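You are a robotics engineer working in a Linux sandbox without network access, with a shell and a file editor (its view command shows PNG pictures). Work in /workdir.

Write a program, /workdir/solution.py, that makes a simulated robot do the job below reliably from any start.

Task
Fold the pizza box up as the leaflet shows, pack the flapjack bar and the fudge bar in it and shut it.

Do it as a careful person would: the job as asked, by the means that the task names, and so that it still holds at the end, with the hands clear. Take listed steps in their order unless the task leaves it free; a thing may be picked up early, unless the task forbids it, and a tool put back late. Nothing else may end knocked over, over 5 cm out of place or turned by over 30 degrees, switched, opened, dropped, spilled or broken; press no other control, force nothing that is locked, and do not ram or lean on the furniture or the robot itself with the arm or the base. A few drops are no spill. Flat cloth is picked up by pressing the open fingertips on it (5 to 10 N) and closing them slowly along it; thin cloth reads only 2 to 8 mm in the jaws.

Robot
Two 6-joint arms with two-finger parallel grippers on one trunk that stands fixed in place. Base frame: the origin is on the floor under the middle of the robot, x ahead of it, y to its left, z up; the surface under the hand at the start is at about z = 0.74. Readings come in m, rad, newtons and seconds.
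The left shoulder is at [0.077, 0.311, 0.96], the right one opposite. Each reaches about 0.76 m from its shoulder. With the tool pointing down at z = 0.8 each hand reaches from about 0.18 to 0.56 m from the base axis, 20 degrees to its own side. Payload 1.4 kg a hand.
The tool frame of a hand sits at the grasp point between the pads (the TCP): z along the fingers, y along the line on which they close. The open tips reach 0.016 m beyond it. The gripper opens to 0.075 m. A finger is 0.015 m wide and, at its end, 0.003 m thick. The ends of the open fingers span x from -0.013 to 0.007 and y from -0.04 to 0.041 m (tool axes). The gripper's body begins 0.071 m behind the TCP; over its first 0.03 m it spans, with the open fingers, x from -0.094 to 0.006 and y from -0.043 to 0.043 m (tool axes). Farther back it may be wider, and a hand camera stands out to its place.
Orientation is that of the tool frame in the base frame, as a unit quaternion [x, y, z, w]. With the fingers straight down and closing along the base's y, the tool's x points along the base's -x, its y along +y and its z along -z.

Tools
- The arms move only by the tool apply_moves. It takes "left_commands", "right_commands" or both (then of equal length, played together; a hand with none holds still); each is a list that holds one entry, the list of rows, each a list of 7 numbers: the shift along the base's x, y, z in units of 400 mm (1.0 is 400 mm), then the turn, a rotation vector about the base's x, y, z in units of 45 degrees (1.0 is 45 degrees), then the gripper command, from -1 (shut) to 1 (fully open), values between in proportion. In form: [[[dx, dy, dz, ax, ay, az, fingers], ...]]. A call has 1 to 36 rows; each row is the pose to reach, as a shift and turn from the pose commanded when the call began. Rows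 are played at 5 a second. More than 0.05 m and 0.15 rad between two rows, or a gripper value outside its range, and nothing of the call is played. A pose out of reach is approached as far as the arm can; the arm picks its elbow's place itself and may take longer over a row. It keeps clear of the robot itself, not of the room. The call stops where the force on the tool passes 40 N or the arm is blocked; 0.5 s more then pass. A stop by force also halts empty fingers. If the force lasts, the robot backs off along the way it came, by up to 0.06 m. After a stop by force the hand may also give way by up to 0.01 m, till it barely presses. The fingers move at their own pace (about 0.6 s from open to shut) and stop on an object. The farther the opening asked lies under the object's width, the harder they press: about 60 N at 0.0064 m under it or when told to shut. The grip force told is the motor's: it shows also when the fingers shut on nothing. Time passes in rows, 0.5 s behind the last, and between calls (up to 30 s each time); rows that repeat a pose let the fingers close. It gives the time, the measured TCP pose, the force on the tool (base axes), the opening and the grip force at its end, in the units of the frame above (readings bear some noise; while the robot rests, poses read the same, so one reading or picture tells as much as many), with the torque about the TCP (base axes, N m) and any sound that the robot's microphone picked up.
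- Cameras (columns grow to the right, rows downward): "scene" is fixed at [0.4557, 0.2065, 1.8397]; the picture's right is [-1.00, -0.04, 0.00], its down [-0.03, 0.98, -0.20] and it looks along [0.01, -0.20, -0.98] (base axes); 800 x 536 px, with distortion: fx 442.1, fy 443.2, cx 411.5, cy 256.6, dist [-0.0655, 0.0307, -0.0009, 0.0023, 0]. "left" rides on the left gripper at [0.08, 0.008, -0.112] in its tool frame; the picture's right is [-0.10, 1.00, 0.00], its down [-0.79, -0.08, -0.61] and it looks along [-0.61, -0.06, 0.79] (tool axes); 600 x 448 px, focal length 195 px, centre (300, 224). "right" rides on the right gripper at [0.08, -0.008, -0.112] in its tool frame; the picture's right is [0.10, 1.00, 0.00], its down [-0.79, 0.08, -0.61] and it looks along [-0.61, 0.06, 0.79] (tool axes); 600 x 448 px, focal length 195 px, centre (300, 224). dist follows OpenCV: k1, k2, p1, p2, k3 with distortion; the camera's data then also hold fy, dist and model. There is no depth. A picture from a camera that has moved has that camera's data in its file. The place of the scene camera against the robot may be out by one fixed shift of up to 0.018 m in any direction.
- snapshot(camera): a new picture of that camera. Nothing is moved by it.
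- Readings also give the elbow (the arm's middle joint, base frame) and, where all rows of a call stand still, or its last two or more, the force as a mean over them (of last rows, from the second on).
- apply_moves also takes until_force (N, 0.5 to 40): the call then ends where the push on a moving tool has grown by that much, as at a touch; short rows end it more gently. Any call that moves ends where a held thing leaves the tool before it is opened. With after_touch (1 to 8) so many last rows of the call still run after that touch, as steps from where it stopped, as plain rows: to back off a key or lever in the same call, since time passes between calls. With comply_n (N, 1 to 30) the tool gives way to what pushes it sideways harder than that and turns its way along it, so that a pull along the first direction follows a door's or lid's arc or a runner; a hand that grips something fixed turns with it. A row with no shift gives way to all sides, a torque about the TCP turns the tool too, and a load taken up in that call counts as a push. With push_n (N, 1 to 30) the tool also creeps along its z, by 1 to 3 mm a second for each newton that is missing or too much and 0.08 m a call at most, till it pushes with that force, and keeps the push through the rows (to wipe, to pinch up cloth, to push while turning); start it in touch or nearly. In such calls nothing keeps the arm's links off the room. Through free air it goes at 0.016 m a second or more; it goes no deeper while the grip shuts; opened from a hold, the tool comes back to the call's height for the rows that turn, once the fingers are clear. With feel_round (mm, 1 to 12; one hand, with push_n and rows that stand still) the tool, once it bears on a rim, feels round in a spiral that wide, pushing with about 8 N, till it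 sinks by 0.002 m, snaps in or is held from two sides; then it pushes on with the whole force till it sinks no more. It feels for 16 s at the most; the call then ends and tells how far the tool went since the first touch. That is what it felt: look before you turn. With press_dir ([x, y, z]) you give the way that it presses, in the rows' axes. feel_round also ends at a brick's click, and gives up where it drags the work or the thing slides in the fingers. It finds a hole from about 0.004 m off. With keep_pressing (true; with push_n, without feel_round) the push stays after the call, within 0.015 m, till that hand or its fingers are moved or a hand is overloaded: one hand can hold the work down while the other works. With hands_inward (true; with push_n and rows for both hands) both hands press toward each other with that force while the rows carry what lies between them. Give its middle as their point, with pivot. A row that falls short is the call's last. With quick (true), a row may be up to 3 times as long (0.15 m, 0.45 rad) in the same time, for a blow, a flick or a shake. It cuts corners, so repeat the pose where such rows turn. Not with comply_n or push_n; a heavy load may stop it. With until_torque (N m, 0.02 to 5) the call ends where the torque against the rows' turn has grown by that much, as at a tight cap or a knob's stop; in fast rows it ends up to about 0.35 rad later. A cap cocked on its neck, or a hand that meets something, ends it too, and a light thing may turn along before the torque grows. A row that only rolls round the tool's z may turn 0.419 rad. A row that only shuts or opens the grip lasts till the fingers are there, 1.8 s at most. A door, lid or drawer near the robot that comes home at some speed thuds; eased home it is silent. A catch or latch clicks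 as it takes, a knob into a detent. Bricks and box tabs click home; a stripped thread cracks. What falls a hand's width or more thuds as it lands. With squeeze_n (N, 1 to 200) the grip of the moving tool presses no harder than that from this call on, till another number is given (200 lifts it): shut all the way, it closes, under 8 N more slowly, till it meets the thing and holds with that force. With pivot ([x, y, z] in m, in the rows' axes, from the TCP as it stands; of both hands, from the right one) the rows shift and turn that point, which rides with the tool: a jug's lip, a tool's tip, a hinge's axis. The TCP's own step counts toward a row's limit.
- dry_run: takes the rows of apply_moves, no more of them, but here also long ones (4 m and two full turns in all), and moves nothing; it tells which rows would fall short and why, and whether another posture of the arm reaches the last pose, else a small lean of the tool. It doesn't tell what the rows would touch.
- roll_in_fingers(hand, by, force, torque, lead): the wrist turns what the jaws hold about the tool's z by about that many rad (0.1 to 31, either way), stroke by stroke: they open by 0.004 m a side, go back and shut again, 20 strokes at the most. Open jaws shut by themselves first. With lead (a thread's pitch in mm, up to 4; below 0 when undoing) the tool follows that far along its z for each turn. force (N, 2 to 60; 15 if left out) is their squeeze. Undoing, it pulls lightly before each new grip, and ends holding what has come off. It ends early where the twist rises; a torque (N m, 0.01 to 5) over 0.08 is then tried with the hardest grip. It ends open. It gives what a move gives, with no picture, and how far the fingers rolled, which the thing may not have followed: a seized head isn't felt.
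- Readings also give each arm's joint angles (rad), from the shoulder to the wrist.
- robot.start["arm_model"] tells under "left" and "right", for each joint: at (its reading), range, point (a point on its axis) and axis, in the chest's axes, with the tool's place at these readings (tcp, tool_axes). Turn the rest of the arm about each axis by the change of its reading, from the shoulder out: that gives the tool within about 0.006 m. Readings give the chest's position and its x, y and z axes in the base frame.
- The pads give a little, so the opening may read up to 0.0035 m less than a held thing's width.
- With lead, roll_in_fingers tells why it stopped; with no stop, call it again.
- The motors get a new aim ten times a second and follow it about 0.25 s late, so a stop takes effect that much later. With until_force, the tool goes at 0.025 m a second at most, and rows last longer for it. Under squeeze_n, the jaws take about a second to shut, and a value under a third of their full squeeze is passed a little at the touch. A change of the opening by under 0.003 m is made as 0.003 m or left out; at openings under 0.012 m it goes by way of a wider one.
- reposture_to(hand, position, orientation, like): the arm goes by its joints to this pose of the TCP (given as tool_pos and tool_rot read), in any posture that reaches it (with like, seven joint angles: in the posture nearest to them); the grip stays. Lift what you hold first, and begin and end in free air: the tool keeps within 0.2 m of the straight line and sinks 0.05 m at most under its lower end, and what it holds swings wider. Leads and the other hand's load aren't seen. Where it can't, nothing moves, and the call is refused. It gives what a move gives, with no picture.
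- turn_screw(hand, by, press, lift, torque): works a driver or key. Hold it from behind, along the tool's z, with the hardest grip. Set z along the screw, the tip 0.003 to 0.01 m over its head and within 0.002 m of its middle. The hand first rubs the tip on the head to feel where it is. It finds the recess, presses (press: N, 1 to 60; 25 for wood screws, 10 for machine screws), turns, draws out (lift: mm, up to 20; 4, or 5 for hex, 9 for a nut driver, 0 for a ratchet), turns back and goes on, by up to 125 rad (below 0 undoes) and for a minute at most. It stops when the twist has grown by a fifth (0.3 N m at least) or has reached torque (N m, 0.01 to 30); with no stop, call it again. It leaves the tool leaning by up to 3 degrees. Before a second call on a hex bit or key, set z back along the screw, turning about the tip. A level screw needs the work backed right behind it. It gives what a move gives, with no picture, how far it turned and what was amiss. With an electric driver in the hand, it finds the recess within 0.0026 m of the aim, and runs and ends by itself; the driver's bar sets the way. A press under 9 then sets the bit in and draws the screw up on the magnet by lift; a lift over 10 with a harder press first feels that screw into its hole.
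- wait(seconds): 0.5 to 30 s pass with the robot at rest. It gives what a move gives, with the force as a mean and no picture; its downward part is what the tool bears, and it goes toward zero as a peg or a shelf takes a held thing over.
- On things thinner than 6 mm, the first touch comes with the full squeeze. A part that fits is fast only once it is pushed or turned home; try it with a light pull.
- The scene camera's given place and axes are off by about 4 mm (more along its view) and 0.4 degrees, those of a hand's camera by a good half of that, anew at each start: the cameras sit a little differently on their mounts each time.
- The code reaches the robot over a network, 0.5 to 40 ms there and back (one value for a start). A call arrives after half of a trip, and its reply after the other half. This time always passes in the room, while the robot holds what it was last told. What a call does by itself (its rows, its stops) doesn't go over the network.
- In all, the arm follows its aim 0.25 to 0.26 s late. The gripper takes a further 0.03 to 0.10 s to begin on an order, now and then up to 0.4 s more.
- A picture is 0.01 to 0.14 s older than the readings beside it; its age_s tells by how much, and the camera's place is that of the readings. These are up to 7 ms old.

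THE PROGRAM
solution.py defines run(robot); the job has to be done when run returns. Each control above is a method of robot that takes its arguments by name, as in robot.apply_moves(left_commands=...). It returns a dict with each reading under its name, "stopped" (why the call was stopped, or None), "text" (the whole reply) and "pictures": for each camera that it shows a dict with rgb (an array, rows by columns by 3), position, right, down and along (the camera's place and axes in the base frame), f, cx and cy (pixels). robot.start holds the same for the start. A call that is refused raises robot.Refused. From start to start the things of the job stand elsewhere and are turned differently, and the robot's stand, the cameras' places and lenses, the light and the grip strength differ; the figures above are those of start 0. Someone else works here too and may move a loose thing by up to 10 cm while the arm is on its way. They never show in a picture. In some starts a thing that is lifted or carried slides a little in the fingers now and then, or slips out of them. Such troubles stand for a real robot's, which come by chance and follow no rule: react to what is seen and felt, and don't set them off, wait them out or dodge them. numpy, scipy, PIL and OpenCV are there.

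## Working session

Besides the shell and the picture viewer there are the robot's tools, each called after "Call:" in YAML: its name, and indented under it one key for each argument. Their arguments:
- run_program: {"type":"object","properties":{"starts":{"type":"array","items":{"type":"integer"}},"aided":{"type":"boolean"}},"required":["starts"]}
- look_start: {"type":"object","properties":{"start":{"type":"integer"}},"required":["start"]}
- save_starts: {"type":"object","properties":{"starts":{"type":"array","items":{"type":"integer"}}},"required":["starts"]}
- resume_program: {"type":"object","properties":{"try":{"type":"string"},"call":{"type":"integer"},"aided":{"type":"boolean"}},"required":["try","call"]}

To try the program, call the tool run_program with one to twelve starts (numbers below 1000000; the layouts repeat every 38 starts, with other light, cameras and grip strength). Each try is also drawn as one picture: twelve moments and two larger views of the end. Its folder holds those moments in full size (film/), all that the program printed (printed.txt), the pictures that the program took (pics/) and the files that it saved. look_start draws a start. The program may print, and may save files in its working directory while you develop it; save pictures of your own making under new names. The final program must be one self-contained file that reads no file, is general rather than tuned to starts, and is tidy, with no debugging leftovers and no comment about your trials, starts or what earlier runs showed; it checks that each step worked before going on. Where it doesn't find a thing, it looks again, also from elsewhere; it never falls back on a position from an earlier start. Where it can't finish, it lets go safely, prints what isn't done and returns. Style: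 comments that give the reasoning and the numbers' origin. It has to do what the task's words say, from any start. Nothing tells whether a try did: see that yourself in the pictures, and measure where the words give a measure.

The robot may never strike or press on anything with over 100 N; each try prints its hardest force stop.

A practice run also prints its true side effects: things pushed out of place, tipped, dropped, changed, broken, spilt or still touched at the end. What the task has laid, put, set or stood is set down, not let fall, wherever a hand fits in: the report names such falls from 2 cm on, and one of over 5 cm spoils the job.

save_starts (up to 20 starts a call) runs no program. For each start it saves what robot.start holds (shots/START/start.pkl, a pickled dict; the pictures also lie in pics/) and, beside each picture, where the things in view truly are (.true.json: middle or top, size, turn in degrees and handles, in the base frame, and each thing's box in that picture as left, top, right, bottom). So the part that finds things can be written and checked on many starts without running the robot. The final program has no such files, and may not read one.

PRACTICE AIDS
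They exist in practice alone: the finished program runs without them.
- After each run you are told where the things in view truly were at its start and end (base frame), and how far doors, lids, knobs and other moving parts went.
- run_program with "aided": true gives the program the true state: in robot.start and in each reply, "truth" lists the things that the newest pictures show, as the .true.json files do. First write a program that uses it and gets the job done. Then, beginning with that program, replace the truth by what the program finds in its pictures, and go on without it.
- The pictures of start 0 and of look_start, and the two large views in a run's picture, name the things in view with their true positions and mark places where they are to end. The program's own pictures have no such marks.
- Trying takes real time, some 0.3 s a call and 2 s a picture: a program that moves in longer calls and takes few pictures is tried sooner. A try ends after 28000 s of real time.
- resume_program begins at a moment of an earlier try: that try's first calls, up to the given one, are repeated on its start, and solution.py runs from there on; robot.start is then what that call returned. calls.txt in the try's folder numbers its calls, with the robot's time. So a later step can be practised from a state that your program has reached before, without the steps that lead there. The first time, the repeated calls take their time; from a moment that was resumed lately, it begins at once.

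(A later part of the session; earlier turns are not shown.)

```bash
cd /workdir; cat src/i_bars.py | cut -c1-420; grep -n "== carry_bar" -A25 dev/notes*.txt | cut -c1-400
```

```text
# ---------------------------------------------------------------- the bars
BALANCED=8
LYING=('base','lid','back')
def bar_pose(place,floor,h,sign,along,pitch,slant,w,up=0):
    """The jaws across a bar that lies at (x, y, heading), the lower fingertip 3 mm above what it lies on."""
    a=heading(place[2]); y=cross(Z,a)*sign; R=rot(a,slant)@rot(y,pitch)@np.array([cross(y,-Z),y,-Z]).T
    low=(SHUT[:,:3]@R[2]+SHUT[:,4]*BAR[1]/2*R[2,1]-SHUT[:,3]).min(); at=np.array([-2.,0,9])
    return Pt([*(place[:2]+a[:2]*along),floor+3-low+at@R[2]+up],R,w,at)
def in_box(st,place):
    """A place in the room as seen in the box's frame."""
    return np.array([*((np.array([*place[:2],0])-st.c)@st.R)[:2],place[2]-place_of(st)[2]])
def in_room(st,spot): return np.array([*(st.c+st.R@[*spot[:2],0])[:2],spot[2]+place_of(st)[2]])
def bar_rim(place,wider=0):
    """Points round a bar's outline at the table's height."""
    corners=np.array(rectangle(BAR[0],BAR[1]+2*wider)[0]); P=np.linspace(corners,np.roll(corners,1,0),5).reshape(-1,2)
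    return np.c_[P,0*P[:,0]]@rot(Z,place[2]).T+[*place[:2],TABLE]
def bar_points(place):
    """Points 12 mm apart through the middle of a bar that lies on the table."""
    P=np.array([(u,v,BAR[2]/2) for u in np.linspace(-48,48,9) for v in(-18,-6,6,18)])
    return P@rot(Z,place[2]).T+[*place[:2],TABLE]
def to_walls(spot):
    """The least distance from a bar in the box to a wall; the rolled front takes 10 mm off the floor."""
    P=bar_rim(spot); return min(82-P[:,0].max(),87+P[:,0].min(),85-abs(P[:,1]).max())
def free_slots(b):
    """Places for a bar, side by side with the other one, with 12 mm between them for a finger. 34 mm off the middle leaves as much room to the wall."""
    def free(spot): return all(beyond(bar_rim(spot,12),block([*p[:2],TABLE],p[2],BAR/2)).min()>0 for p in b.packed.values())
    slots=([(*arc(off,a)-[2,0],a+90) for off in(34,39,44)] for a in(0,90,180,270))
    return [spot for row in slots for spot in list(filter(free,row))[:1]]
def plan_bar(b,st,name,slot,draws=100):
    """The best grasp for taking a bar to this place in the box: (worth, clearance, hand, turn of the bar, grasp)."""
    card=Card(st); lies=np.array(b.room.bars[name],float); floor=TABLE+THICK
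    def clearance(h,flip,*how):
        goal=in_room(st,slot)+[0,0,flip]; m=np.inf
        for pt,touch in((bar_pose(lies,TABLE,h,*how,OPEN),LYING),(bar_pose(goal,floor,h,*how,60),('base',)),(bar_pose(goal,floor,h,*how,60,up=75),()),(bar_pose(lies,TABLE,h,*how,OPEN,up=40),()),(bar_pose(lies,TABLE,h,*how,54),LYING)):
            m=min(m,b.spare(h,pt,card,touch,bar=name))
            if m<-15: break
        return m
    def score(h,flip,*how): return min(clearance(h,flip,*how),8)-0.04*abs(how[2])-0.3*abs(how[3])-0.15*abs(how[1])
    value,how=max((search(score,[h],[0,180],[1,-1],(-BALANCED,BALANCED),(-60,60),(-12,12),draws=draws) for h in HANDS),key=lambda f:f[0])
    return value,clearance(*how),*how
def note_bar(b,name,place):
    """Book a bar as packed if it lies well inside the box and leaves room for the other one."""
    spot=in_box(b.est.box(),place); b.room.bars.pop(name,None); b.packed[name]=spot
    if not b.locked or to_walls(spot)<5 or len(b.packed)<2 and not free_slots(b): del b.packed[name]; b.room.bars[name]=place
def seek_bar(b,name):
    """Look for a bar with the scene camera, then with a hand's camera where it was last."""
    for g in HANDS: make_way(b,g)
    def views():
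        yield from scene_views(b)
        for place in filter(np.any,[b.room.bars.get(name,0),place_of(b.est.box())]):
            h=min(HANDS,key=lambda h:abs(shoulder(h)[1]-place[1])); go_to_view(b,h,np.array([*place[:2],TABLE])); yield b.look(h); make_way(b,h)
    for vw in views():
        score,*place=find_bar(vw,name); log('seek',name,'%.2f'%score,I(place),tbar(name))
        if score>0.42: return note_bar(b,name,place)
    raise Stuck('the %s bar was not found'%name)
def draw_poses(place,h,along,bearing,far,low,*lean):
    """Shut fingers 5 mm behind a bar's far side, their tips `low` above the table, and the same after a pull of `far` mm. `along` counts toward the shoulder."""
    p=np.array([*place[:2],TABLE]); a,n=(v*np.sign(v@(p-shoulder(h))) for v in(heading(place[2]),heading(place[2]+90))); R=leaning(h,p,*lean)
    L=(SHUT[:,:3]-TIP)@R.T; r=SHUT[:,3]; z=low-(L[:,2]-r).min(); behind=(r-L@n)[z+L[:,2]-r<BAR[2]].max()+BAR[1]/2+5
    return [Pt(p-a*along+n*behind+Z*z-rot(Z,bearing)@n*d,R,0) for d in(0,far)]
def plan_draw(b,st,name,draws=100):
    """A bar pulled a little toward its near end swings into line with the arm, which suits the grasp."""
    card=Card(st); lies=np.array(b.room.bars[name],float); rim=(rim_points(st)@st.R.T+st.c)*[1,1,0]+Z*TABLE; middle=np.array([*lies[:2],TABLE])
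    def score(h,along,bearing,far,low,*lean):
        start,end=draw_poses(lies,h,along,bearing,far,low,*lean); m=min(b.spare(h,pt,card,(),bar=name) for pt in(start,end,start.but(Z*30)))
        if m>-15: m=min(m,*(b.spare(h,start.but((end.tcp-start.tcp)*t),card,(),bar=name) for t in(0.25,0.5,0.75)))
        if m<-15: return m
        P=middle+np.outer([0.25,0.5,0.75],end.tcp-start.tcp); free=min(cdist(P,rim).min(),beyond(P,b.room.solids(name)).min(),b.room.on_table(P).min())-62
        return min(m,6)+0.3*min(free,0)-0.08*np.linalg.norm((P[-1]-shoulder(h))[:2])-0.2*abs(along-7)-0.06*abs(bearing)-0.5*low+48
    return max((search(score,[h],(-10,35),(-30,30),(60,140),(0,8),(15,62),(-35,35),(-112,112),draws=3*draws) for h in HANDS),key=lambda f:f[0])
def draw_bar(b,name):
    """Hook a bar that is too far off for any grasp, and pull it nearer."""
    value,(h,*how)=plan_draw(b,b.est.box(),name); log('draw %.0f'%value,h,I(how))
    if value<-14: raise Stuck('the %s bar is out of reach'%name)
    make_way(b,OTHER[h]); let_go(b,h)
    b.travel(h,draw_poses(b.room.bars[name],h,*how)[0].but(Z*45))
    if sight_bar(b,h,name): b.room.bars[name]+=drag(b,h,*draw_poses(b.room.bars[name],h,*how),1.5,24)*[0.7,0.7,0]; b.outcomes=({},); seek_bar(b,name)
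def sight_bar(b,h,name):
    """Measure the bar's place from the hand above it; a faint match will do where the bar was expected. False if it has been moved, so that the plan no longer holds.
    A view flatter than 20 degrees tells nothing of the distance."""
    vw=b.look(h); score,*place=find_bar(vw,name); lies=np.array(b.room.bars[name],float); log('bar %.2f'%score,I(place),I(lies),tbar(name))
    change=way(lies,place); change[2]=(change[2]+90)%180-90; sight=unit([*lies[:2],TABLE]-vw.p); ahead=unit(sight*[1,1,0])
    vague=ahead*(change@ahead)*ramp(sight[2],-0.75,-0.35); off=np.linalg.norm((change-0.7*vague)*[1,1,2])
    if score<(0.2 if off<25 else 0.42) or off>30 and sight[2]>-0.6: seek_bar(b,name); return False
    b.room.bars[name]=lies+change-vague
    return off<30
def carry_bar(b,name,h,how,goal,floor,lift):
    """Take a bar across its width with a light grip, lift it this high and set it down at goal(). If the way is barred, it is put back."""
    make_way(b,OTHER[h]); let_go(b,h); lies=np.array(b.room.bars[name],float); boxed=floor>TABLE
    def pick(w,**k): return bar_pose(lies,TABLE,h,*how,w,**k)
    def put(w,**k): return bar_pose(goal(),floor,h,*how,w,**k)
    def held(): return abs(b.width(h)-BAR[1])<7
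    def carry(*pts,step=14): return b.go(h,*(pt.but(grip=30) for pt in pts),step=step) and held()
    b.travel(h,pick(OPEN,up=50))
    if not sight_bar(b,h,name): return
    lies=b.room.bars[name]
    lower=-Z*min(2*b.tries['miss the '+name],4); shift=follow(b,h,[pick(OPEN,up=25)],step=14); shift=follow(b,h,[pick(OPEN).but(lower)],shift*0.8,step=10,most=14); rep(b,h,'down')
    shift=follow(b,h,[pick(60).but(lower)],shift*0.8,step=5,most=14); grasp=pick(48).but(lower+shift*0.8,grip=30)
    b.go(h,grasp.but(w=54),step=5)
    for squeeze in(5,7,8):
        b.go(h,*[grasp]*6,squeeze_n=squeeze); rep(b,h,'grip')
        if b.last[h+'_finger_force']>5.5 or not held(): break
    del b.room.bars[name]; b.tries['miss the '+name]+=not held()
    b.cargo[h]=(bar_points(lies)-pick(48).tcp)@pick(48).R; trail=[pick(48,up=lift)]
    with suppress(Stuck):
        lack,pts=b.route(h,put(48,up=95 if boxed else lift),trail[0]) if lift>1 else (0,[put(48,up=lift)]); log('lack %.0f'%lack)
        lifted=lack>-8 and held() and carry(*trail); trail+=pts if lifted else []
        if lifted and carry(*pts,step=22):
            if boxed: observe(b,h)
            carry(*(put(48,up=z) for z in((75,12) if boxed else (min(lift,12),))),*[put(48,up=-3)]*2,step=10); rep(b,h,'set')
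    if held() and b.here(h).point(b.aim[h].at)[2]>TABLE+30:
        nearest=int(np.argmin([np.linalg.norm(pt.tcp-b.aim[h].tcp) for pt in trail]))
        b.outcomes=({},); carry(*trail[nearest::-1],*[pick(48,up=-3)]*2); rep(b,h,'back')
    b.cargo={}; b.go(h,*[b.aim[h].but(w=np.clip(b.width(h)+11,60,OPEN))]*2,step=12,squeeze_n=200,again=1,carry_on=True)
    b.go(h,b.aim[h].but(Z*max(TABLE+(95 if boxed else 65)-b.aim[h].point()[2],0)),step=12,again=1,carry_on=True); b.room.bars[name]=lies
    vw=b.look(h); b.est.see(vw); score,*place=find_bar(b.est.view(h,vw.pic,vw.tool),name); log('bar %.2f'%score,I(way(goal(),place)),tbar(name))
    if score>0.42 and (boxed or unit([*place[:2],TABLE]-vw.p)[2]<-0.6): note_bar(b,name,place)
    else: seek_bar(b,name)
def bar_reach(b,name,place,h,how,card,*ups):
    """The clearance of a grasp at these heights, and with the jaws nearly shut on the bar, so that no wall gets between them."""
    return min(b.spare(h,bar_pose(place,TABLE,h,*how,w,up),card,LYING,bar=name) for w,up in[(OPEN,up) for up in ups]+[(54,0)]*(len(ups)>1))
def grasps(b,name,card,end):
    """The best grasp of a bar where it lies, no further than `end` off its middle, for each hand and either way round: (clearance, hand, grasp)."""
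    lies=np.array(b.room.bars[name],float)
    for h in HANDS:
        for sign in(1,-1):
            def score(*how): return min(bar_reach(b,name,lies,h,how,card,0,40),7)-0.3*abs(how[3])-2*abs(how[1])/end
            how=search(score,[sign],(-end,end),(-62,62),(-10,10),draws=120)[1]; yield bar_reach(b,name,lies,h,how,card,0,40),h,how
def plan_move(b,name,worth,height,later):
    """The place on the table that `worth` likes best, with 25 mm beside the bar for the fingers and within reach when the card stands as in `later`: (least clearance, hand, place, grasp).
    A bar that only slides may be taken near its end."""
    card=Card(b.est.box()); lies=np.array(b.room.bars[name],float); others=b.room.solids(name); found=[(-np.inf,-np.inf,None,None,None)]
    def free(P): return min(beyond(P,others).min(),card.gaps(P).min())
    def clearance(h,goal,how):
        m=min(free(bar_rim(goal,18))-11,b.room.on_table(bar_rim(goal)).min()-20)
        if not height: m=min(m,*(free(bar_rim(lies+(goal-lies)*t)) for t in(0.25,0.5,0.75)))
        for place,state,ups in((goal,later,(0,40)),(lies,card,(0,40)),((lies+goal)/2,card,(height,))):
            if m>-15: m=min(m,bar_reach(b,name,place,h,how,state,*ups))
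        return m
    for room,h,(sign,along,pitch,slant) in grasps(b,name,card,BALANCED if height else 44):
        def move(far,az,turned,pitch): return np.array([*(shoulder(h)+far*heading(az))[:2],lies[2]+turned]),(sign,along,pitch,slant)
        def score(*x): goal,how=move(*x); return min(clearance(h,goal,how),7)+worth(h,goal)-0.02*abs(how[2])-0.01*np.linalg.norm(goal-lies)
        if room<-4: continue
        value,x=search(score,(380,690),(-35,20) if h=='left' else (-20,35),(-90,90),(pitch-4,pitch+4) if room<12 else (max(pitch-45,-60),min(pitch+45,60)),draws=600); goal,how=move(*x)
        found.append((value-0.3*abs(slant),clearance(h,goal,how),h,goal,how))
    return max(found,key=lambda f:f[0])[1:]
def in_the_way(place):
    """How far a bar reaches into the two circles that the tray and the lid sweep at the places that suit the arms best."""
    return max(0,*(r-np.linalg.norm(bar_rim(place)[:,:2]-c,axis=1).min() for c,r in(((440,-30),250),((330,-300),220))))
def clear_bar(b,name):
    """While the blank is flat, see that a bar lies out of the way of the folding, and where a hand can take it past the folded box. It is set on a bare part of the table."""
    for g in HANDS: make_way(b,g)
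    lies=b.room.bars[name]; own=block([*lies[:2],TABLE],lies[2],BAR/2+20); later=Card(State([440,-20,TABLE],rot(Z,88),{**ROLLED,'back':22,'flap':60,**dict.fromkeys(EARS+WINGS,90)})); reach=max(room for room,_,_ in grasps(b,name,later,BALANCED))
    if reach>2 and in_the_way(lies)<35: return b.cleared.add(name)
    vw=b.look('scene'); bare=colours(vw)['table']
    def worth(h,place):
        P=np.r_[bar_rim(place,25),bar_rim(place,-10)]; share=np.maximum(lookup(vw,bare,P),beyond(P,own)[:,0]<=0).mean()
        return 30*min(share-0.9,0)-0.15*in_the_way(place)-0.06*max(np.linalg.norm((shoulder(h)-[*place[:2],0])[:2])-600,0)
    room,h,goal,how=plan_move(b,name,worth,30,later); log('clear %.0f'%room,h,I(lies),'%.0f/%.0f'%(in_the_way(lies),reach),*(h and (I(goal),'%.0f'%in_the_way(goal),I(how)) or()))
    if room>-1 and worth(h,goal)+min(room,3)>min(reach,3)-0.15*in_the_way(lies)+2: carry_bar(b,name,h,how,lambda:goal,TABLE,30)
    elif not(reach<-1 and room<=-1 and fetch_bar(b,name)): b.cleared.add(name)
def fetch_bar(b,name):
    """Bring a bar that is too far off for a grasp at its middle nearer to a shoulder, and into line with the arm. False if it is as well placed as can be."""
    def worth(h,place):
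        arm=np.array([*place[:2],960])-shoulder(h); return -0.08*max(np.linalg.norm(arm),540)-4*abs(heading(place[2]+90)@unit(arm))
    card=Card(b.est.box()); room,h,goal,how=plan_move(b,name,worth,0,card); log('tow %.0f'%room,*(h and (h,I(goal),I(how)) or()))
    if room>-2 and worth(h,goal)>worth(h,b.room.bars[name])+2: carry_bar(b,name,h,how,lambda:goal,TABLE,1)
    elif max(reach for reach,_,_ in grasps(b,name,card,BALANCED))<0: draw_bar(b,name)
    else: return False
    return True
def pack_bar(b,name):
    """Put a bar into the box, at a place that leaves a good one for the other bar."""
    st=b.est.box(); plans=[]
    for slot in free_slots(b):
        value,*plan=plan_bar(b,st,name,slot); opposite=(-4-slot[0],-slot[1],slot[2])
        later=min([plan_bar(b,st,n,opposite,60)[0] for n in b.room.bars if n!=name],default=0); plans.append((value+0.7*max(min(later,3),-10),slot,*plan))
    _,slot,room,h,flip,*how=max(plans,key=lambda f:f[0]); log('pack',I([p[0] for p in plans]),I(slot),'%.0f'%room,h,I(how))
    hemmed=Card(st).gaps(bar_rim(b.room.bars[name])+Z*BAR[2]).min()<50 and (room<2 or b.tries['miss the '+name]>1)
    if hemmed and find_room(b,Step('pack the '+name,lambda b,st,draws:plan_bar(b,st,name,slot,draws),None,2,FOR_LID),min(room,0)-4): return
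    if room<0 and b.tries['pack the '+name]<6 and fetch_bar(b,name): return
    if room<-8: raise Stuck('no hand can take the %s bar to the box'%name)
    carry_bar(b,name,h,how,lambda:in_room(b.est.box(),slot)+[0,0,flip],TABLE+THICK,45)
dev/notes2.txt:99:== carry_bar
dev/notes2.txt-100-@ b.go(h,pick(54) || Close slowly from just outside the bar, so that the first touch is light.
dev/notes2.txt-101-@ withsuppress(Stuck) || The grip is checked after every stretch. Over the box a last picture corrects the aim, and the bar is let go only when it rests on the floor.
dev/notes2.txt-102-@ ifheld()andb.here(h) || Still in the air with the bar: go back the way it came and set it down.
dev/notes2.txt-103-@ vw=b.look(h) || See where the bar really lies.
dev/notes2.txt-104-== bar_reach
dev/notes2.txt-105-The least clearance of a grasp of a bar at this place, at these heights above it.
dev/notes2.txt-106-== clear_bar
dev/notes2.txt-107-== pack_bar
dev/notes2.txt-108-== deed
dev/notes2.txt-109-A step that does its own planning.
dev/notes2.txt-110-== pinching
dev/notes2.txt-111-A step that pinches a flap up until it rests at `least` degrees, folding it to `most` at the farthest.
dev/notes2.txt-112-== scooping
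dev/notes2.txt-113-A step that pushes a standing flap round to `goal`.
dev/notes2.txt-114-== sweeping
dev/notes2.txt-115-A step that turns an ear round to `goal`.
dev/notes2.txt-116-== lifting
dev/notes2.txt-117-A step that raises the lid by a part of it.
dev/notes2.txt-118-== tray_step n=name
dev/notes2.txt-119-@ ifnothandles(st) || Until a side wall stands, the blank can hardly be moved: the bars are cleared first, and the wall with more room is begun.
dev/notes2.txt-120-@ forninstraight:iflacks(b,'crease || A pinch leaves a wall at about 75 degrees. Pressed on to 147 it stays within a few degrees of upright.
dev/notes2.txt-121-@ forninEARS || The rolled wall squares the front ears itself, but the back ears have to be square already, or they bar the back wall.
dev/notes2.txt-122-@ ifa['front']+bend || At 21 degrees the inner wall's edge is high enough for a fingertip to get under it.
dev/notes2.txt-123-@ forninSIDES:ifnotwedged || Turning the ears bends the side walls out again, and the front wall needs them upright.
dev/notes2.txt-124-== lid_step n=name
```

```bash
cd /workdir; sed -n 1,620p dev/final.py
```

```text
"""Fold the pizza box as its leaflet shows, pack the flapjack bar and the fudge bar in it, and shut it.

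The box is modelled as flat panels on hinges. Every picture is fitted with that model, which gives the box's place and
the angle of each crease, and also the errors of the arms and cameras. next_step() reads from this belief what is still
to be done, so a fold that has sprung back or a thing that has been moved is dealt with like any other state. Each step
is planned afresh for both arms, and the box is slid elsewhere when they lack room.

Units: mm, N and seconds; degrees for creases and headings, radians for joints. The box's own axes are u toward its
front wall, v to the left of that, and z up. Short names: p a point, R a rotation whose columns are axes, P an array of
points, q joint angles (in the picture code: pixels).

The planners return a worth, which is the least clearance in mm of the poses they need, beyond a margin for errors, less
small penalties that favour upright hands and grips in the middle. Above 6 a plan is comfortable; below -15 it is
impossible, and the rest of it isn't looked at.
"""

import copy
import re
from collections import Counter, namedtuple
from contextlib import suppress

import cv2
import numpy as np
from scipy.spatial.distance import cdist
from scipy.spatial.transform import Rotation


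# ------------------------------------------------------------------------------------------------------------- geometry

X, Y, Z = np.eye(3)

# The height of the surface under the hands, from the robot's description.
TABLE = 740.0


def turn(vec):
    """Rotation matrix of a rotation vector in radians."""
    return cv2.Rodrigues(np.array(vec, float))[0]


def rot(axis, degrees):
    """Rotation matrix of a turn about a unit axis."""
    return turn(np.asarray(axis, float) * np.radians(degrees))


def rotvec(R):
    return Rotation.from_matrix(R).as_rotvec()


def unit(v):
    return np.asarray(v, float) / (np.linalg.norm(v) + 1e-12)


def cross(a, b):
    """The cross product of two single vectors, many times faster than numpy's."""
    return np.array([a[1] * b[2] - a[2] * b[1], a[2] * b[0] - a[0] * b[2], a[0] * b[1] - a[1] * b[0]])


def heading(degrees):
    return np.array([np.cos(np.radians(degrees)), np.sin(np.radians(degrees)), 0.0])


def azimuth(v):
    return np.degrees(np.arctan2(v[1], v[0]))


def wrap(degrees):
    return (degrees + 180) % 360 - 180


def ramp(x, a, b):
    """A smooth step from 0 at a to 1 at b."""
    t = np.clip((x - a) / (b - a), 0, 1)
    return t * t * (3 - 2 * t)


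# ------------------------------------------------------------------------------------------------------------- the arms

# Link lengths and joint ranges are those of robot.start["arm_model"].
HANDS = 'left', 'right'
SIDE = {'left': 1, 'right': -1}
UPPER, FORE, FORE_BEND, WRIST = 264.0, 252.3, 0.2401, 73.7
TOOL = np.array([44.0, 0.0, 166.6])
Q_LOW = np.array([-2.58, -1.536, 0.4, -1.536, 0.035, -2.059])
Q_HIGH = np.array([2.58, 2.059, 3.054, 1.536, 3.107, 2.059])
STRAIGHT = Q_LOW[2] + 0.025

# The outer corner of the fingertips in the tool's axes, 16 mm beyond the TCP, and the full opening.
TIP = np.array([4.0, 0.0, 16.0])
OPEN = 75.0


def shoulder(hand):
    """The foot of the first joint's axis, at the height of the second."""
    return np.array([60.0, 300.0 * SIDE[hand], 960.0])


def forward(hand, q):
    """TCP, tool axes, and a point on and the axis of each joint."""
    sign = -SIDE[hand]
    out = np.array([np.cos(sign * q[0]), np.sin(sign * q[0]), 0.0])
    side = np.array([-out[1], out[0], 0.0])

    def link(a):
        return np.sin(a) * out + np.cos(a) * Z

    p0 = shoulder(hand)
    p1 = p0 + 20 * out
    p2 = p1 + UPPER * link(q[1])
    p3 = p2 + FORE * link(q[1] + q[2] - FORE_BEND)
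    a = q[1] + q[2] + q[3]
    p4 = p3 + WRIST * link(a)
    x0 = link(a + np.pi / 2)
    b, c = sign * (q[4] - np.pi / 2), sign * q[5]
    z = np.cos(b) * link(a) - np.sin(b) * side
    y0 = np.cos(b) * side + np.sin(b) * link(a)
    R = np.array([np.cos(c) * x0 + np.sin(c) * y0, np.cos(c) * y0 - np.sin(c) * x0, z]).T
    return (p4 + R @ TOOL, R, np.array([p0, p1, p2, p3, p4, p4]),
            np.array([sign * Z, side, side, side, sign * x0, sign * z]))


def inverse(hand, p, R):
    """Joint angles for a TCP pose, elbow up; out of reach, the arm points at it with the elbow as straight as it goes.
    """
    sign = -SIDE[hand]
    wrist = p - R @ TOOL - shoulder(hand)
    az = np.arctan2(wrist[1], wrist[0])
    out = np.array([np.cos(az), np.sin(az), 0.0])
    z = R[:, 2]
    b = np.arcsin(np.clip(z[1] * out[0] - z[0] * out[1], -1, 1))
    a = np.arctan2(z @ out, z[2]) % (2 * np.pi)
    r, h = np.hypot(wrist[0], wrist[1]) - 20 - WRIST * np.sin(a), wrist[2] - WRIST * np.cos(a)
    e = np.arccos(
        np.clip((r * r + h * h - UPPER ** 2 - FORE ** 2) / (2 * UPPER * FORE), -1, np.cos(STRAIGHT - FORE_BEND)))
    q1 = np.arctan2(r, h) - np.arctan2(FORE * np.sin(e), UPPER + FORE * np.cos(e))
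    x0 = np.cos(a) * out - np.sin(a) * Z
    c = np.arctan2(R[:, 0] @ cross(z, x0), R[:, 0] @ x0)
    return np.array([sign * az, q1, e + FORE_BEND, a - q1 - e - FORE_BEND, np.pi / 2 - sign * b, sign * c])


def joint_margin(q):
    return float(np.minimum(q - Q_LOW, Q_HIGH - q).min())


def weight_torque(points, axes, R):
    """Torque (N m) of the links' weight on joints 2 to 5, from rough link masses."""
    torque = np.zeros(6)
    for kg, at, n in ((1.3, (points[1] + points[2]) / 2, 2), (1.0, (points[2] + points[3]) / 2, 3),
                      (0.45, points[4], 4), (0.9, points[4] + 70 * R[:, 2], 5)):
        d = at - points[:n]
        torque[:n] -= 0.00981 * kg * (axes[:n, 0] * d[:, 1] - axes[:n, 1] * d[:, 0])
    return torque[1:5]


def pointing(az, tilt=0.0, roll=0.0):
    """Tool axes: fingers leaning `tilt` degrees from straight down toward azimuth `az`, then rolled."""
    return rot(Z, az) @ rot(Y, -tilt) @ np.diag([-1.0, 1.0, -1.0]) @ rot(Z, -roll)


# ------------------------------------------------------------------------------------------------------------ the blank

# All lengths of the card are those of this blank, from crease to crease, with the middle of its floor as origin.
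THICK = 2.6


def mirror(poly):
    return [(u, -v) for u, v in poly][::-1]


def symmetric(half):
    """An outline from its half at +v."""
    return half + mirror(half)


_side = [(88.2, 86.6), (88.2, 139.6), (-88.2, 139.6), (-88.2, 86.6)]
_ear = [(88.2, 89.5), (148.2, 89.5), (148.2, 127), (129.5, 137), (88.2, 137)]
_back_ear = [(-u, v) for u, v in _ear][::-1]
_wing = [(-150, 82), (-153, 93), (-163, 105), (-180, 119), (-199, 127.3), (-294, 127.3), (-309, 82)]

# Each panel: its parent, a point of its crease, the direction away from the parent, and its outline when flat. 'top' is
# the narrow strip between the front wall and the inner wall, 'flap' the tongue of the lid.
PANELS = {'base': (None, (0, 0), (1, 0), symmetric([(91.6, 86.6), (-91.6, 86.6)])),
          'front': ('base', (91.6, 0), (1, 0), symmetric([(144.6, 87), (91.6, 87)])),
          'top': ('front', (144.6, 0), (1, 0), symmetric([(151.5, 83.5), (144.6, 83.5)])),
          'inner': ('top', (151.5, 0), (1, 0), symmetric([(203.8, 81), (151.5, 83.5)])),
          'back': ('base', (-91.6, 0), (-1, 0), symmetric([(-91.6, 87), (-144.6, 87)])),
          'lid': ('back', (-144.6, 0), (-1, 0), symmetric([(-144.6, 82), (-317.6, 82)])),
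          'flap': ('lid', (-317.6, 0), (-1, 0), symmetric([(-317.6, 77), (-362.5, 64.5)]))}

# The panels that come in pairs, at +v and -v: side walls, their front ears and back ears, and the lid's wings.
for _end, _outline, _sign in (('+', list, 1), ('-', mirror, -1)):
    PANELS['side' + _end] = 'base', (0, 86.6 * _sign), (0, _sign), _outline(_side)
    PANELS['fear' + _end] = 'side' + _end, (88.2, 0), (1, 0), _outline(_ear)
    PANELS['bear' + _end] = 'side' + _end, (-88.2, 0), (-1, 0), _outline(_back_ear)
    PANELS['wing' + _end] = 'lid', (0, 82 * _sign), (0, _sign), _outline(_wing)
NAMES = list(PANELS)
HINGES = NAMES[1:]


def frames(angles):
    """The pose (axes, origin) of each panel in the box's frame. A panel's own coordinates are those of the flat blank.
    """
    F = {'base': (np.eye(3), np.array([0, 0, THICK / 2]))}
    for name in HINGES:
        parent, p, d, _ = PANELS[name]
        a = np.radians(angles.get(name, 0))
        c, s = np.cos(a), np.sin(a)
        d = np.array([*d, 0.0])
        z = np.array([0, 0, 1.0])
        p = np.array([*p, 0.0])
        R = np.eye(3) + (c - 1) * (np.outer(d, d) + np.outer(z, z)) + s * (np.outer(z, d) - np.outer(d, z))
        Rp, tp = F[parent]
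        F[name] = Rp @ R, tp + Rp @ (p - R @ p)
    return F


def _samples(step=5.0):
    """Points along all edges of the blank, as rows of panel, u, v and the edge's direction."""
    out = []
    for i, name in enumerate(NAMES):
        P = np.array(PANELS[name][3], float)
        for a, b in zip(P, np.roll(P, -1, 0)):
            L = np.linalg.norm(b - a)
            t = (b - a) / L
            k = max(1, int(L / step))
            for share in (np.arange(k) + 0.5) / k:
                out.append([i, *a + (b - a) * share, t[0], t[1]])
    return np.array(out)


RIM_SAMPLES = _samples()
OUTLINES = [np.array(PANELS[n][3], float) for n in NAMES]


def camera_of(picture):
    """A picture's camera place in m, and its axes, made exactly orthogonal."""
    U, _, V = np.linalg.svd(np.c_[picture['right'], picture['down'], picture['along']])
    return np.array(picture['position'], float), U @ V


def project(picture, d):
    """The pixels of directions given in the camera's axes, with the lens's distortion."""
    z = np.maximum(d[..., 2], 1e-6)
    x = d[..., 0] / z
    y = d[..., 1] / z
    if 'dist' in picture:
        k1, k2, p1, p2, k3 = picture['dist']
        r2 = np.minimum(x * x + y * y, 2)
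        k = 1 + k1 * r2 + k2 * r2 * r2 + k3 * r2 ** 3
        x, y = x * k + 2 * p1 * x * y + p2 * (r2 + 2 * x * x), y * k + p1 * (r2 + 2 * y * y) + 2 * p2 * x * y
    return np.stack([picture['f'] * x + picture['cx'] - 0.5, picture.get('fy', picture['f']) * y + picture['cy'] - 0.5],
                    -1)


def hits(F, origin, rays):
    """For each panel, the multiple of each ray at which it meets that panel; infinite for a miss."""
    out = np.full((len(NAMES), len(rays)), np.inf)
    for i, name in enumerate(NAMES):
        R, t = F[name]
        ol = (origin - t) @ R
        Dl = rays @ R
        s = -ol[2] / np.where(abs(Dl[:, 2]) < 1e-9, 1e-9, Dl[:, 2])
        q = ol[:2] + s[:, None] * Dl[:, :2]
        P = OUTLINES[i]
        E = np.roll(P, -1, 0) - P
        inside = ((q[:, None, 1] - P[:, 1]) * E[:, 0] - (q[:, None, 0] - P[:, 0]) * E[:, 1] >= 0).all(1) & (s > 0)
        out[i, inside] = s[inside]
    return out


def hangs_on(name):
    return [] if name == 'base' else [name] + hangs_on(PANELS[name][0])


# ------------------------------------------------------------------------------------------------------- seeing the box

# Which creases move which panel.
MOVED_BY = np.array([[hinge in hangs_on(name) for hinge in HINGES] for name in NAMES], float)


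def sample(image, q):
    """The image's values between its pixels."""
    return cv2.remap(image, q[..., 0].astype(np.float32), q[..., 1].astype(np.float32), cv2.INTER_LINEAR,
                     borderMode=cv2.BORDER_REPLICATE)


# The hue of brown card in View's sense. The other colours are told by their distance from it.
HUE = 25.0
TINTS = np.array([(-0.1, 0.24), (0.18, 0.37), (0.07, 0.11)])


def cast_votes(rgb):
    """For each colour cast from -0.25 to 0.25 in both log ratios, how much of the picture then has the table's, the
    card's or a grey tint.
    """
    image = cv2.GaussianBlur(rgb.astype(np.float32), (0, 0), 1.5)[::2, ::2] + 4
    L = np.log(image[(image.max(-1) > 35) & (image.max(-1) < 245)])
    counts = np.histogram2d(L[:, 0] - L[:, 1], L[:, 1] - L[:, 2], 160, [(-0.8, 0.8)] * 2)[0]
    counts = np.sqrt(cv2.GaussianBlur(counts, (0, 0), 2.5))
    return sum(counts[i - 25:i + 26, j - 25:j + 26] for i, j in np.round(TINTS * 100 + 80).astype(int))


def balanced(rgb, votes):
    """The picture without the cast that has most votes. Burnt-out whites have no cast to begin with."""
    red, green = (np.array(np.unravel_index(votes.argmax(), votes.shape)) - 24.5) / 100
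    return np.where(rgb.min(-1, keepdims=True) > 245, rgb,
                    np.minimum(rgb * np.exp([-red, 0, green]) + 0.5, 255)).astype(np.uint8)


class View:
    """A picture with its camera's pose, and how surely each pixel shows card, or the grey and black of an arm."""

    def __init__(self, picture, name, tool):
        self.picture, self.name, self.tool = picture, name, tool
        p, self.R = camera_of(picture)
        self.p = p * 1000
        self.room = None
        self.count = self.miss = self.share = self.score = 0
        image = cv2.GaussianBlur(picture['rgb'].astype(np.float32), (0, 0), 0.7) + 4
        # Ratios of the channels don't change with shading, so hue and saturation are taken from their logarithms.
        red = np.log(image[..., 0] / image[..., 1])
        green = np.log(image[..., 1] / image[..., 2])
        self.hue, self.saturation, self.value = np.degrees(np.arctan2(red, green)), np.hypot(red, green), image.max(-1)
        self.light = np.log(image[..., :2].mean(-1) + 6)
        off = self.hue - HUE
        self.card = (ramp(off, -34, -10) * ramp(-off, -27, -13) * ramp(self.saturation, 0.14, 0.28)
                     * ramp(self.value, 45, 80)).astype(np.float32)
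        self.grey = (1 - ramp(self.saturation, 0.12, 0.2) * ramp(self.value, 45, 75)).astype(np.float32)

    def hide(self, centres, radii):
        """Mark where the balls of an arm show; its dark faces take on the card's colour, so colour alone doesn't tell.
        """
        depth = (centres - self.p) @ self.R[:, 2]
        ok = depth > np.maximum(radii + 10, 0.3 * np.linalg.norm(centres - self.p, axis=1))
        for (x, y), r in zip(self.pixels(centres[ok]), radii[ok] * self.picture['f'] / depth[ok]):
            cv2.circle(self.grey, (round(x), round(y)), round(r + 2), 1, -1)

    def ground(self, q):
        """Where the rays through these pixels meet the table's plane."""
        rays = np.c_[(q - [self.picture['cx'], self.picture['cy']]) / self.picture['f'], np.ones(len(q))] @ self.R.T
        return self.p + rays * ((TABLE - self.p[2]) / np.minimum(rays[:, 2:], -0.001))

    def telling(self, q):
        """Whether an edge would show at these pixels: not next to an arm, nor against the floor, which may have the
        card's colour.
        """
        return (sample(self.grey, q[None])[0] < 0.5) & (self.room is None or self.room.on_table(self.ground(q)) > 0)

    def pixels(self, P):
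        return project(self.picture, (P - self.p) @ self.R)

    def inside(self, q, m=2):
        H, W = self.card.shape
        return (q[..., 0] > m) & (q[..., 0] < W - 1 - m) & (q[..., 1] > m) & (q[..., 1] < H - 1 - m)


class State:
    """The box: the middle of its floor, its axes, and the angle of each crease."""

    def __init__(self, c, R, angles=None):
        self.centre = np.array(c, float)
        self.R = np.array(R)
        self.angles = {n: 0.0 for n in HINGES}
        self.angles.update(angles or {})

    def copy(self):
        return State(self.centre, self.R, self.angles)

    def frames(self):
        return {n: (self.R @ R, self.centre + self.R @ t) for n, (R, t) in frames(self.angles).items()}


def outline(box, view, F=None):
    """The points of the card's edges that show in this view: place, pixel, direction and outward normal in the picture,
    panel, whether the background is not card, and vote.
    """
    F = F or box.frames()
    panel = RIM_SAMPLES[:, 0].astype(int)
    Rs = np.array([F[n][0] for n in NAMES])[panel]
    ts = np.array([F[n][1] for n in NAMES])[panel]
    P = ts + Rs[:, :, 0] * RIM_SAMPLES[:, 1:2] + Rs[:, :, 1] * RIM_SAMPLES[:, 2:3]
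    Tn = Rs[:, :, 0] * RIM_SAMPLES[:, 3:4] + Rs[:, :, 1] * RIM_SAMPLES[:, 4:5]
    N = Rs[:, :, 2]
    O = np.cross(Tn, N)
    D = P - view.p
    dist = np.linalg.norm(D, axis=1)
    M = np.cross(Tn, D)
    M /= np.linalg.norm(M, axis=1)[:, None] + 1e-9
    M *= np.where((M * O).sum(1) < 0, -1, 1)[:, None]
    ok = (D @ view.R[:, 2] > 0.25 * dist) & view.inside(view.pixels(P))
    P, Tn, N, O, D, dist, M, panel = (x[ok] for x in (P, Tn, N, O, D, dist, M, panel))
    # Leave out what another panel hides.
    H = hits(F, view.p, D - 0.6 * O)
    H[panel, np.arange(len(panel))] = np.inf
    ok = H.min(0) > 1 - 4 / dist
    E = P + N * np.sign((N * M).sum(1))[:, None] * THICK / 2
    # An edge shows against the table, or against card that is shaded differently: turned by 25 degrees or more, or well
    # behind it.
    gap = np.maximum(3.5, 3 * dist / view.picture['f'])
    Hb = hits(F, view.p, E + M * gap[:, None] - view.p)
    behind = Hb.min(0)
    bi = Hb.argmin(0)
    Nb = np.array([F[n][0][:, 2] for n in NAMES])[bi]
    outer = ~np.isfinite(behind)
    ok &= outer | (abs((Nb * N).sum(1)) < 0.9) | ((behind - 1) * dist > 25)
    E, Tn, M, panel, outer = (x[ok] for x in (E, Tn, M, panel, outer))
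    q = view.pixels(E)
    t = view.pixels(E + Tn * 0.5) - q
    tl = np.linalg.norm(t, axis=1)
    t /= tl[:, None] + 1e-9
    n = np.c_[t[:, 1], -t[:, 0]]
    n *= np.sign(((view.pixels(E + M * 0.5) - q) * n).sum(1))[:, None]
    return E, q, t, n, panel, outer, votes(q, t, n, tl * 10)


def votes(q, t, n, spacing):
    """What each edge point counts for: points that lie within a few pixels of each other, as on a wall seen edge-on,
    share one vote.
    """
    across, along = q @ n.T - (q * n).sum(1), q @ t.T - (q * t).sum(1)
    reach = np.maximum(spacing, 6)
    return 1 / ((abs(across) < np.maximum(spacing / 2, 3)) * np.maximum(1 - abs(along) / reach, 0)).sum(0)


def _ridges(step=6.0):
    """Points along the scores and slits of the blank, and for each the creases that must be flat for it to show as a
    dark line.
    """
    out = []

    def add(panel, a, b, flat):
        a, b = np.array(a, float), np.array(b, float)
        L = np.linalg.norm(b - a)
        k = max(1, int(L / step))
        for share in (np.arange(k) + 0.5) / k:
            out.append((NAMES.index(panel), *a + (b - a) * share, *(b - a) / L, flat))

    for share, end in ((1, '+'), (-1, '-')):
        add('base', (85.6, 32 * share), (85.6, 62 * share), ('front',))
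        add('base', (-85, 86.6 * share), (85, 86.6 * share), ('side' + end,))
        add('lid', (-305, 82 * share), (-155, 82 * share), ('wing' + end,))
        add('front', (95, 88.3 * share), (142, 88.3 * share), ('front', 'side' + end, 'fear' + end))
        add('back', (-95, 88.3 * share), (-142, 88.3 * share), ('back', 'side' + end, 'bear' + end))
        add('side' + end, (88.2, 92 * share), (88.2, 134 * share), ('fear' + end,))
        add('side' + end, (-88.2, 92 * share), (-88.2, 134 * share), ('bear' + end,))
    add('base', (-91.6, -82), (-91.6, 82), ('back',))
    add('back', (-144.6, -78), (-144.6, 78), ('lid',))
    add('lid', (-317.6, -73), (-317.6, 73), ('flap',))
    return np.array([o[:5] for o in out]), np.array([[end in o[5] for end in HINGES] for o in out])


RIDGE, RIDGE_FLAT = _ridges()


def creases(box, view, F):
    """Like outline(), for the dark lines of flat creases. They are a pixel wide only from near, and not at a slant."""
    ok = ~(RIDGE_FLAT & (abs(np.array([box.angles[n] for n in HINGES])) > 8)).any(1)
    S = RIDGE[ok]
    panel = S[:, 0].astype(int)
    Rs = np.array([F[n][0] for n in NAMES])[panel]
    ts = np.array([F[n][1] for n in NAMES])[panel]
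    P = ts + Rs[:, :, 0] * S[:, 1:2] + Rs[:, :, 1] * S[:, 2:3] + Rs[:, :, 2] * THICK / 2
    Tn = Rs[:, :, 0] * S[:, 3:4] + Rs[:, :, 1] * S[:, 4:5]
    D = P - view.p
    dist = np.linalg.norm(D, axis=1)
    ok = ((D @ view.R[:, 2] > 0.25 * dist) & view.inside(view.pixels(P)) & (-(D * Rs[:, :, 2]).sum(1) > 0.3 * dist)
          & (dist < 1.6 * view.picture['f']))
    ok[ok] = hits(F, view.p, D[ok]).min(0) > 0.999
    P, Tn, panel = P[ok], Tn[ok], panel[ok]
    q = view.pixels(P)
    t = view.pixels(P + Tn * 0.5) - q
    tl = np.linalg.norm(t, axis=1)
    t /= tl[:, None] + 1e-9
    return P, q, t, np.c_[t[:, 1], -t[:, 0]], panel, np.zeros(len(q), bool), np.clip(tl * 10 / 6, 0.1, 1)


def profiles(images, q, t, n, reach, along):
    """Each image's values across the edges, out to `reach` pixels either side, averaged over a few pixels along them.
    """
    steps = np.arange(-reach, reach + 1.0)
    Q = (q[:, None, None] + n[:, None, None] * steps[None, :, None, None]
         + t[:, None, None] * np.array(along)[None, None, :, None])
    return [sample(image, Q.reshape(len(q), -1, 2)).reshape(Q.shape[:3]).mean(2) for image in images]


def peak(response, k):
    """The offset of each response's peak near index k, refined by a parabola, and its height (0 if there is none)."""
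    i = np.arange(len(response))
    a, b, c = response[i, k - 1], response[i, k], response[i, k + 1]
    den = a - 2 * b + c
    return (k - response.shape[1] // 2
            + np.clip(np.where(den < -1e-6, 0.5 * (a - c) / np.minimum(den, -1e-6), 0), -1, 1),
            np.where((b >= a) & (b >= c), b, 0))


def match_crease(view, q, t, n, reach):
    """How far each dark line lies from where it was expected, and whether it was found: at least 3.5 % darker than the
    card on both sides.
    """
    card, light = profiles((view.card, view.light), q, t, n, reach + 5, (-4, -2, 0, 2, 4))

    def shifted(A, k):
        return A[:, 5 + k:A.shape[1] - 5 + k]

    mid = (shifted(light, -1) + 2 * shifted(light, 0) + shifted(light, 1)) / 4
    a, b = (shifted(light, -5) + shifted(light, -4)) / 2 - mid, (shifted(light, 5) + shifted(light, 4)) / 2 - mid
    response = (a + b) / 2 * np.minimum(shifted(card, -5), shifted(card, 5))
    k = np.clip(response.argmax(1), 1, 2 * reach - 1)
    d, strength = peak(response, k)
    return d, (strength > 0.035) & (np.minimum(a, b)[np.arange(len(q)), k] > 0.02) & view.inside(q + n * d[:, None], 6)


def measure(box, view, F, reach):
    """The edge points of the model, each with the offset at which it shows in the picture. Lines are too alike for a
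    wide search.
    """
    E, q, t, n, panel, outer, vote = outline(box, view, F)
    if len(q) < 3:
        return None
    found = [E, q, n, panel, outer, vote, *match(view, q, t, n, outer, reach)]
    if reach <= 12:
        E, q, t, n, panel, outer, vote = creases(box, view, F)
        if len(q):
            found = [np.concatenate(x)
                     for x in zip(found, [E, q, n, panel, outer, vote, *match_crease(view, q, t, n, reach)])]
    return found


def match(view, q, t, n, outer, reach):
    """How far each edge lies from where it was expected, and whether it was found. The outline is a step from card to
    other colours, unless an arm makes it; an inner edge is a step in brightness.
    """
    card, light, grey = profiles((view.card, view.light, view.grey), q, t, n, reach + 3, (-1.5, 0, 1.5))

    def shifted(A, k):
        return A[:, 3 + k:A.shape[1] - 3 + k]

    step = (shifted(card, -3) + 2 * shifted(card, -2) + 3 * shifted(card, -1) - 3 * shifted(card, 1)
            - 2 * shifted(card, 2) - shifted(card, 3)) / 6
    step *= 1 - np.maximum(shifted(grey, 2), shifted(grey, 3)) * 0.9
    inner = np.minimum(abs(shifted(light, -2) + 2 * shifted(light, -1) - 2 * shifted(light, 1) - shifted(light, 2)) / 3
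                       / 0.15,
                       3) ** 0.5 * np.minimum(shifted(card, -3), shifted(card, 3)) * 0.6
    response = np.where(outer[:, None], step, inner)
    near = np.exp(-0.25 * np.linspace(-1, 1, 2 * reach + 1) ** 2)
    d, strength = peak(response, np.clip((response * near).argmax(1), 1, 2 * reach - 1))
    return d, (strength > np.where(outer, 0.4, 0.35)) & view.inside(q + n * d[:, None], 4)


# The box's share of the belief: place (3), tilt and yaw (3), and the creases.
BOX_SIZE = 6 + len(HINGES)


def box_from(y):
    """The box that the first NB numbers of a belief stand for."""
    return State(y[:3], turn([y[3], y[4], 0]) @ turn([0, 0, y[5]]), dict(zip(HINGES, np.degrees(y[6:BOX_SIZE]))))


def fit(view, y0, cov, p0, R0, pivot, ranges, start=None):
    """Fit the model to a picture by robust Gauss-Newton rounds, each with a smaller reach. y holds the box and the
    camera's shift and turn about the pivot; y0 and cov are its prior. Returns y and its covariance, and notes in the
    view how well they fit.
    """
    y = y0.copy() if start is None else start.copy()
    L = np.linalg.cholesky(cov + np.eye(len(y)) * 1e-12)
    A = np.eye(len(y))
    share = count = miss = 0
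    for reach in ranges:
        box = box_from(y)
        dR = turn(y[BOX_SIZE + 3:])
        view.R = dR @ R0
        view.p = pivot + y[BOX_SIZE:BOX_SIZE + 3] + dR @ (p0 - pivot)
        F = box.frames()
        M = measure(box, view, F, reach)
        if M is None:
            break
        E, q, n, panel, outer, vote, d, good = M
        seen = view.telling(q + n * 2)
        hit = good & (abs(d) < 2)
        count = vote @ hit
        miss = vote @ (outer & seen & ~hit)
        share = vote @ (hit & outer) / max(vote @ (hit & outer) + miss, 1)
        if good.sum() < 8:
            break
        E, q, n, panel, outer, d, vote = (x[good] for x in (E, q, n, panel, outer, d, vote))
        axes = np.array([F[k][0] @ cross([*PANELS[k][2], 0], Z) for k in HINGES])
        pivots = np.array([F[k][1] + F[k][0] @ [*PANELS[k][1], 0] for k in HINGES])
        slope = np.stack([((view.pixels(E + e * 0.2) - q) * n).sum(1) * 5 for e in np.eye(3)], 1)
        J = np.c_[slope, np.cross(E - box.centre, slope),
                  (np.cross(axes[None], E[:, None] - pivots[None]) * slope[:, None]).sum(2) * MOVED_BY[panel], -slope,
                  -np.cross(E - pivot - y[BOX_SIZE:BOX_SIZE + 3], slope)] @ L
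        # An edge is good to 1.5 pixels plus 0.7 mm. Neighbours share their errors, so each counts for less than half,
        # and inner edges, which shadows mimic, for a quarter of that.
        weight = (np.where(outer, 0.45, 0.11) * vote / (1.5 ** 2 + (0.7 * np.linalg.norm(slope, axis=1)) ** 2)
                  * min(1, 6 / reach))
        x0 = np.linalg.solve(L, y - y0)
        x = np.zeros(len(y))
        for c in (1.0, 0.7, 0.5, 0.4):
            robust = weight / (1 + ((d - J @ x) / max(c * reach, 1.2)) ** 2) ** 2
            A = J.T @ (J * robust[:, None]) + np.eye(len(y))
            x = np.linalg.solve(A, J.T @ (robust * d) - x0)
        y = y + L @ x
    dR = turn(y[BOX_SIZE + 3:])
    view.R = dR @ R0
    view.p = pivot + y[BOX_SIZE:BOX_SIZE + 3] + dR @ (p0 - pivot)
    view.count, view.share, view.miss = count, share, miss
    view.score = count - 0.5 * miss - 0.7 * np.sum(np.linalg.solve(L, y - y0) ** 2)
    return y, L @ np.linalg.inv(A) @ L.T


def scan(view, y, i, mean, sd):
    """The angle of crease i that fits the picture best, the rest being as in y, and how far off other angles lie that
    fit about as well.
    """
    angles = np.arange(max(mean - 2.8 * sd, -1.0), min(mean + 2.8 * sd, 2.4), 0.045)
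    scores = -1.25 * ((angles - mean) / sd) ** 2
    y = y.copy()
    for k, angle in enumerate(angles):
        y[i] = angle
        _, q, t, n, _, outer, vote = outline(box_from(y), view)
```

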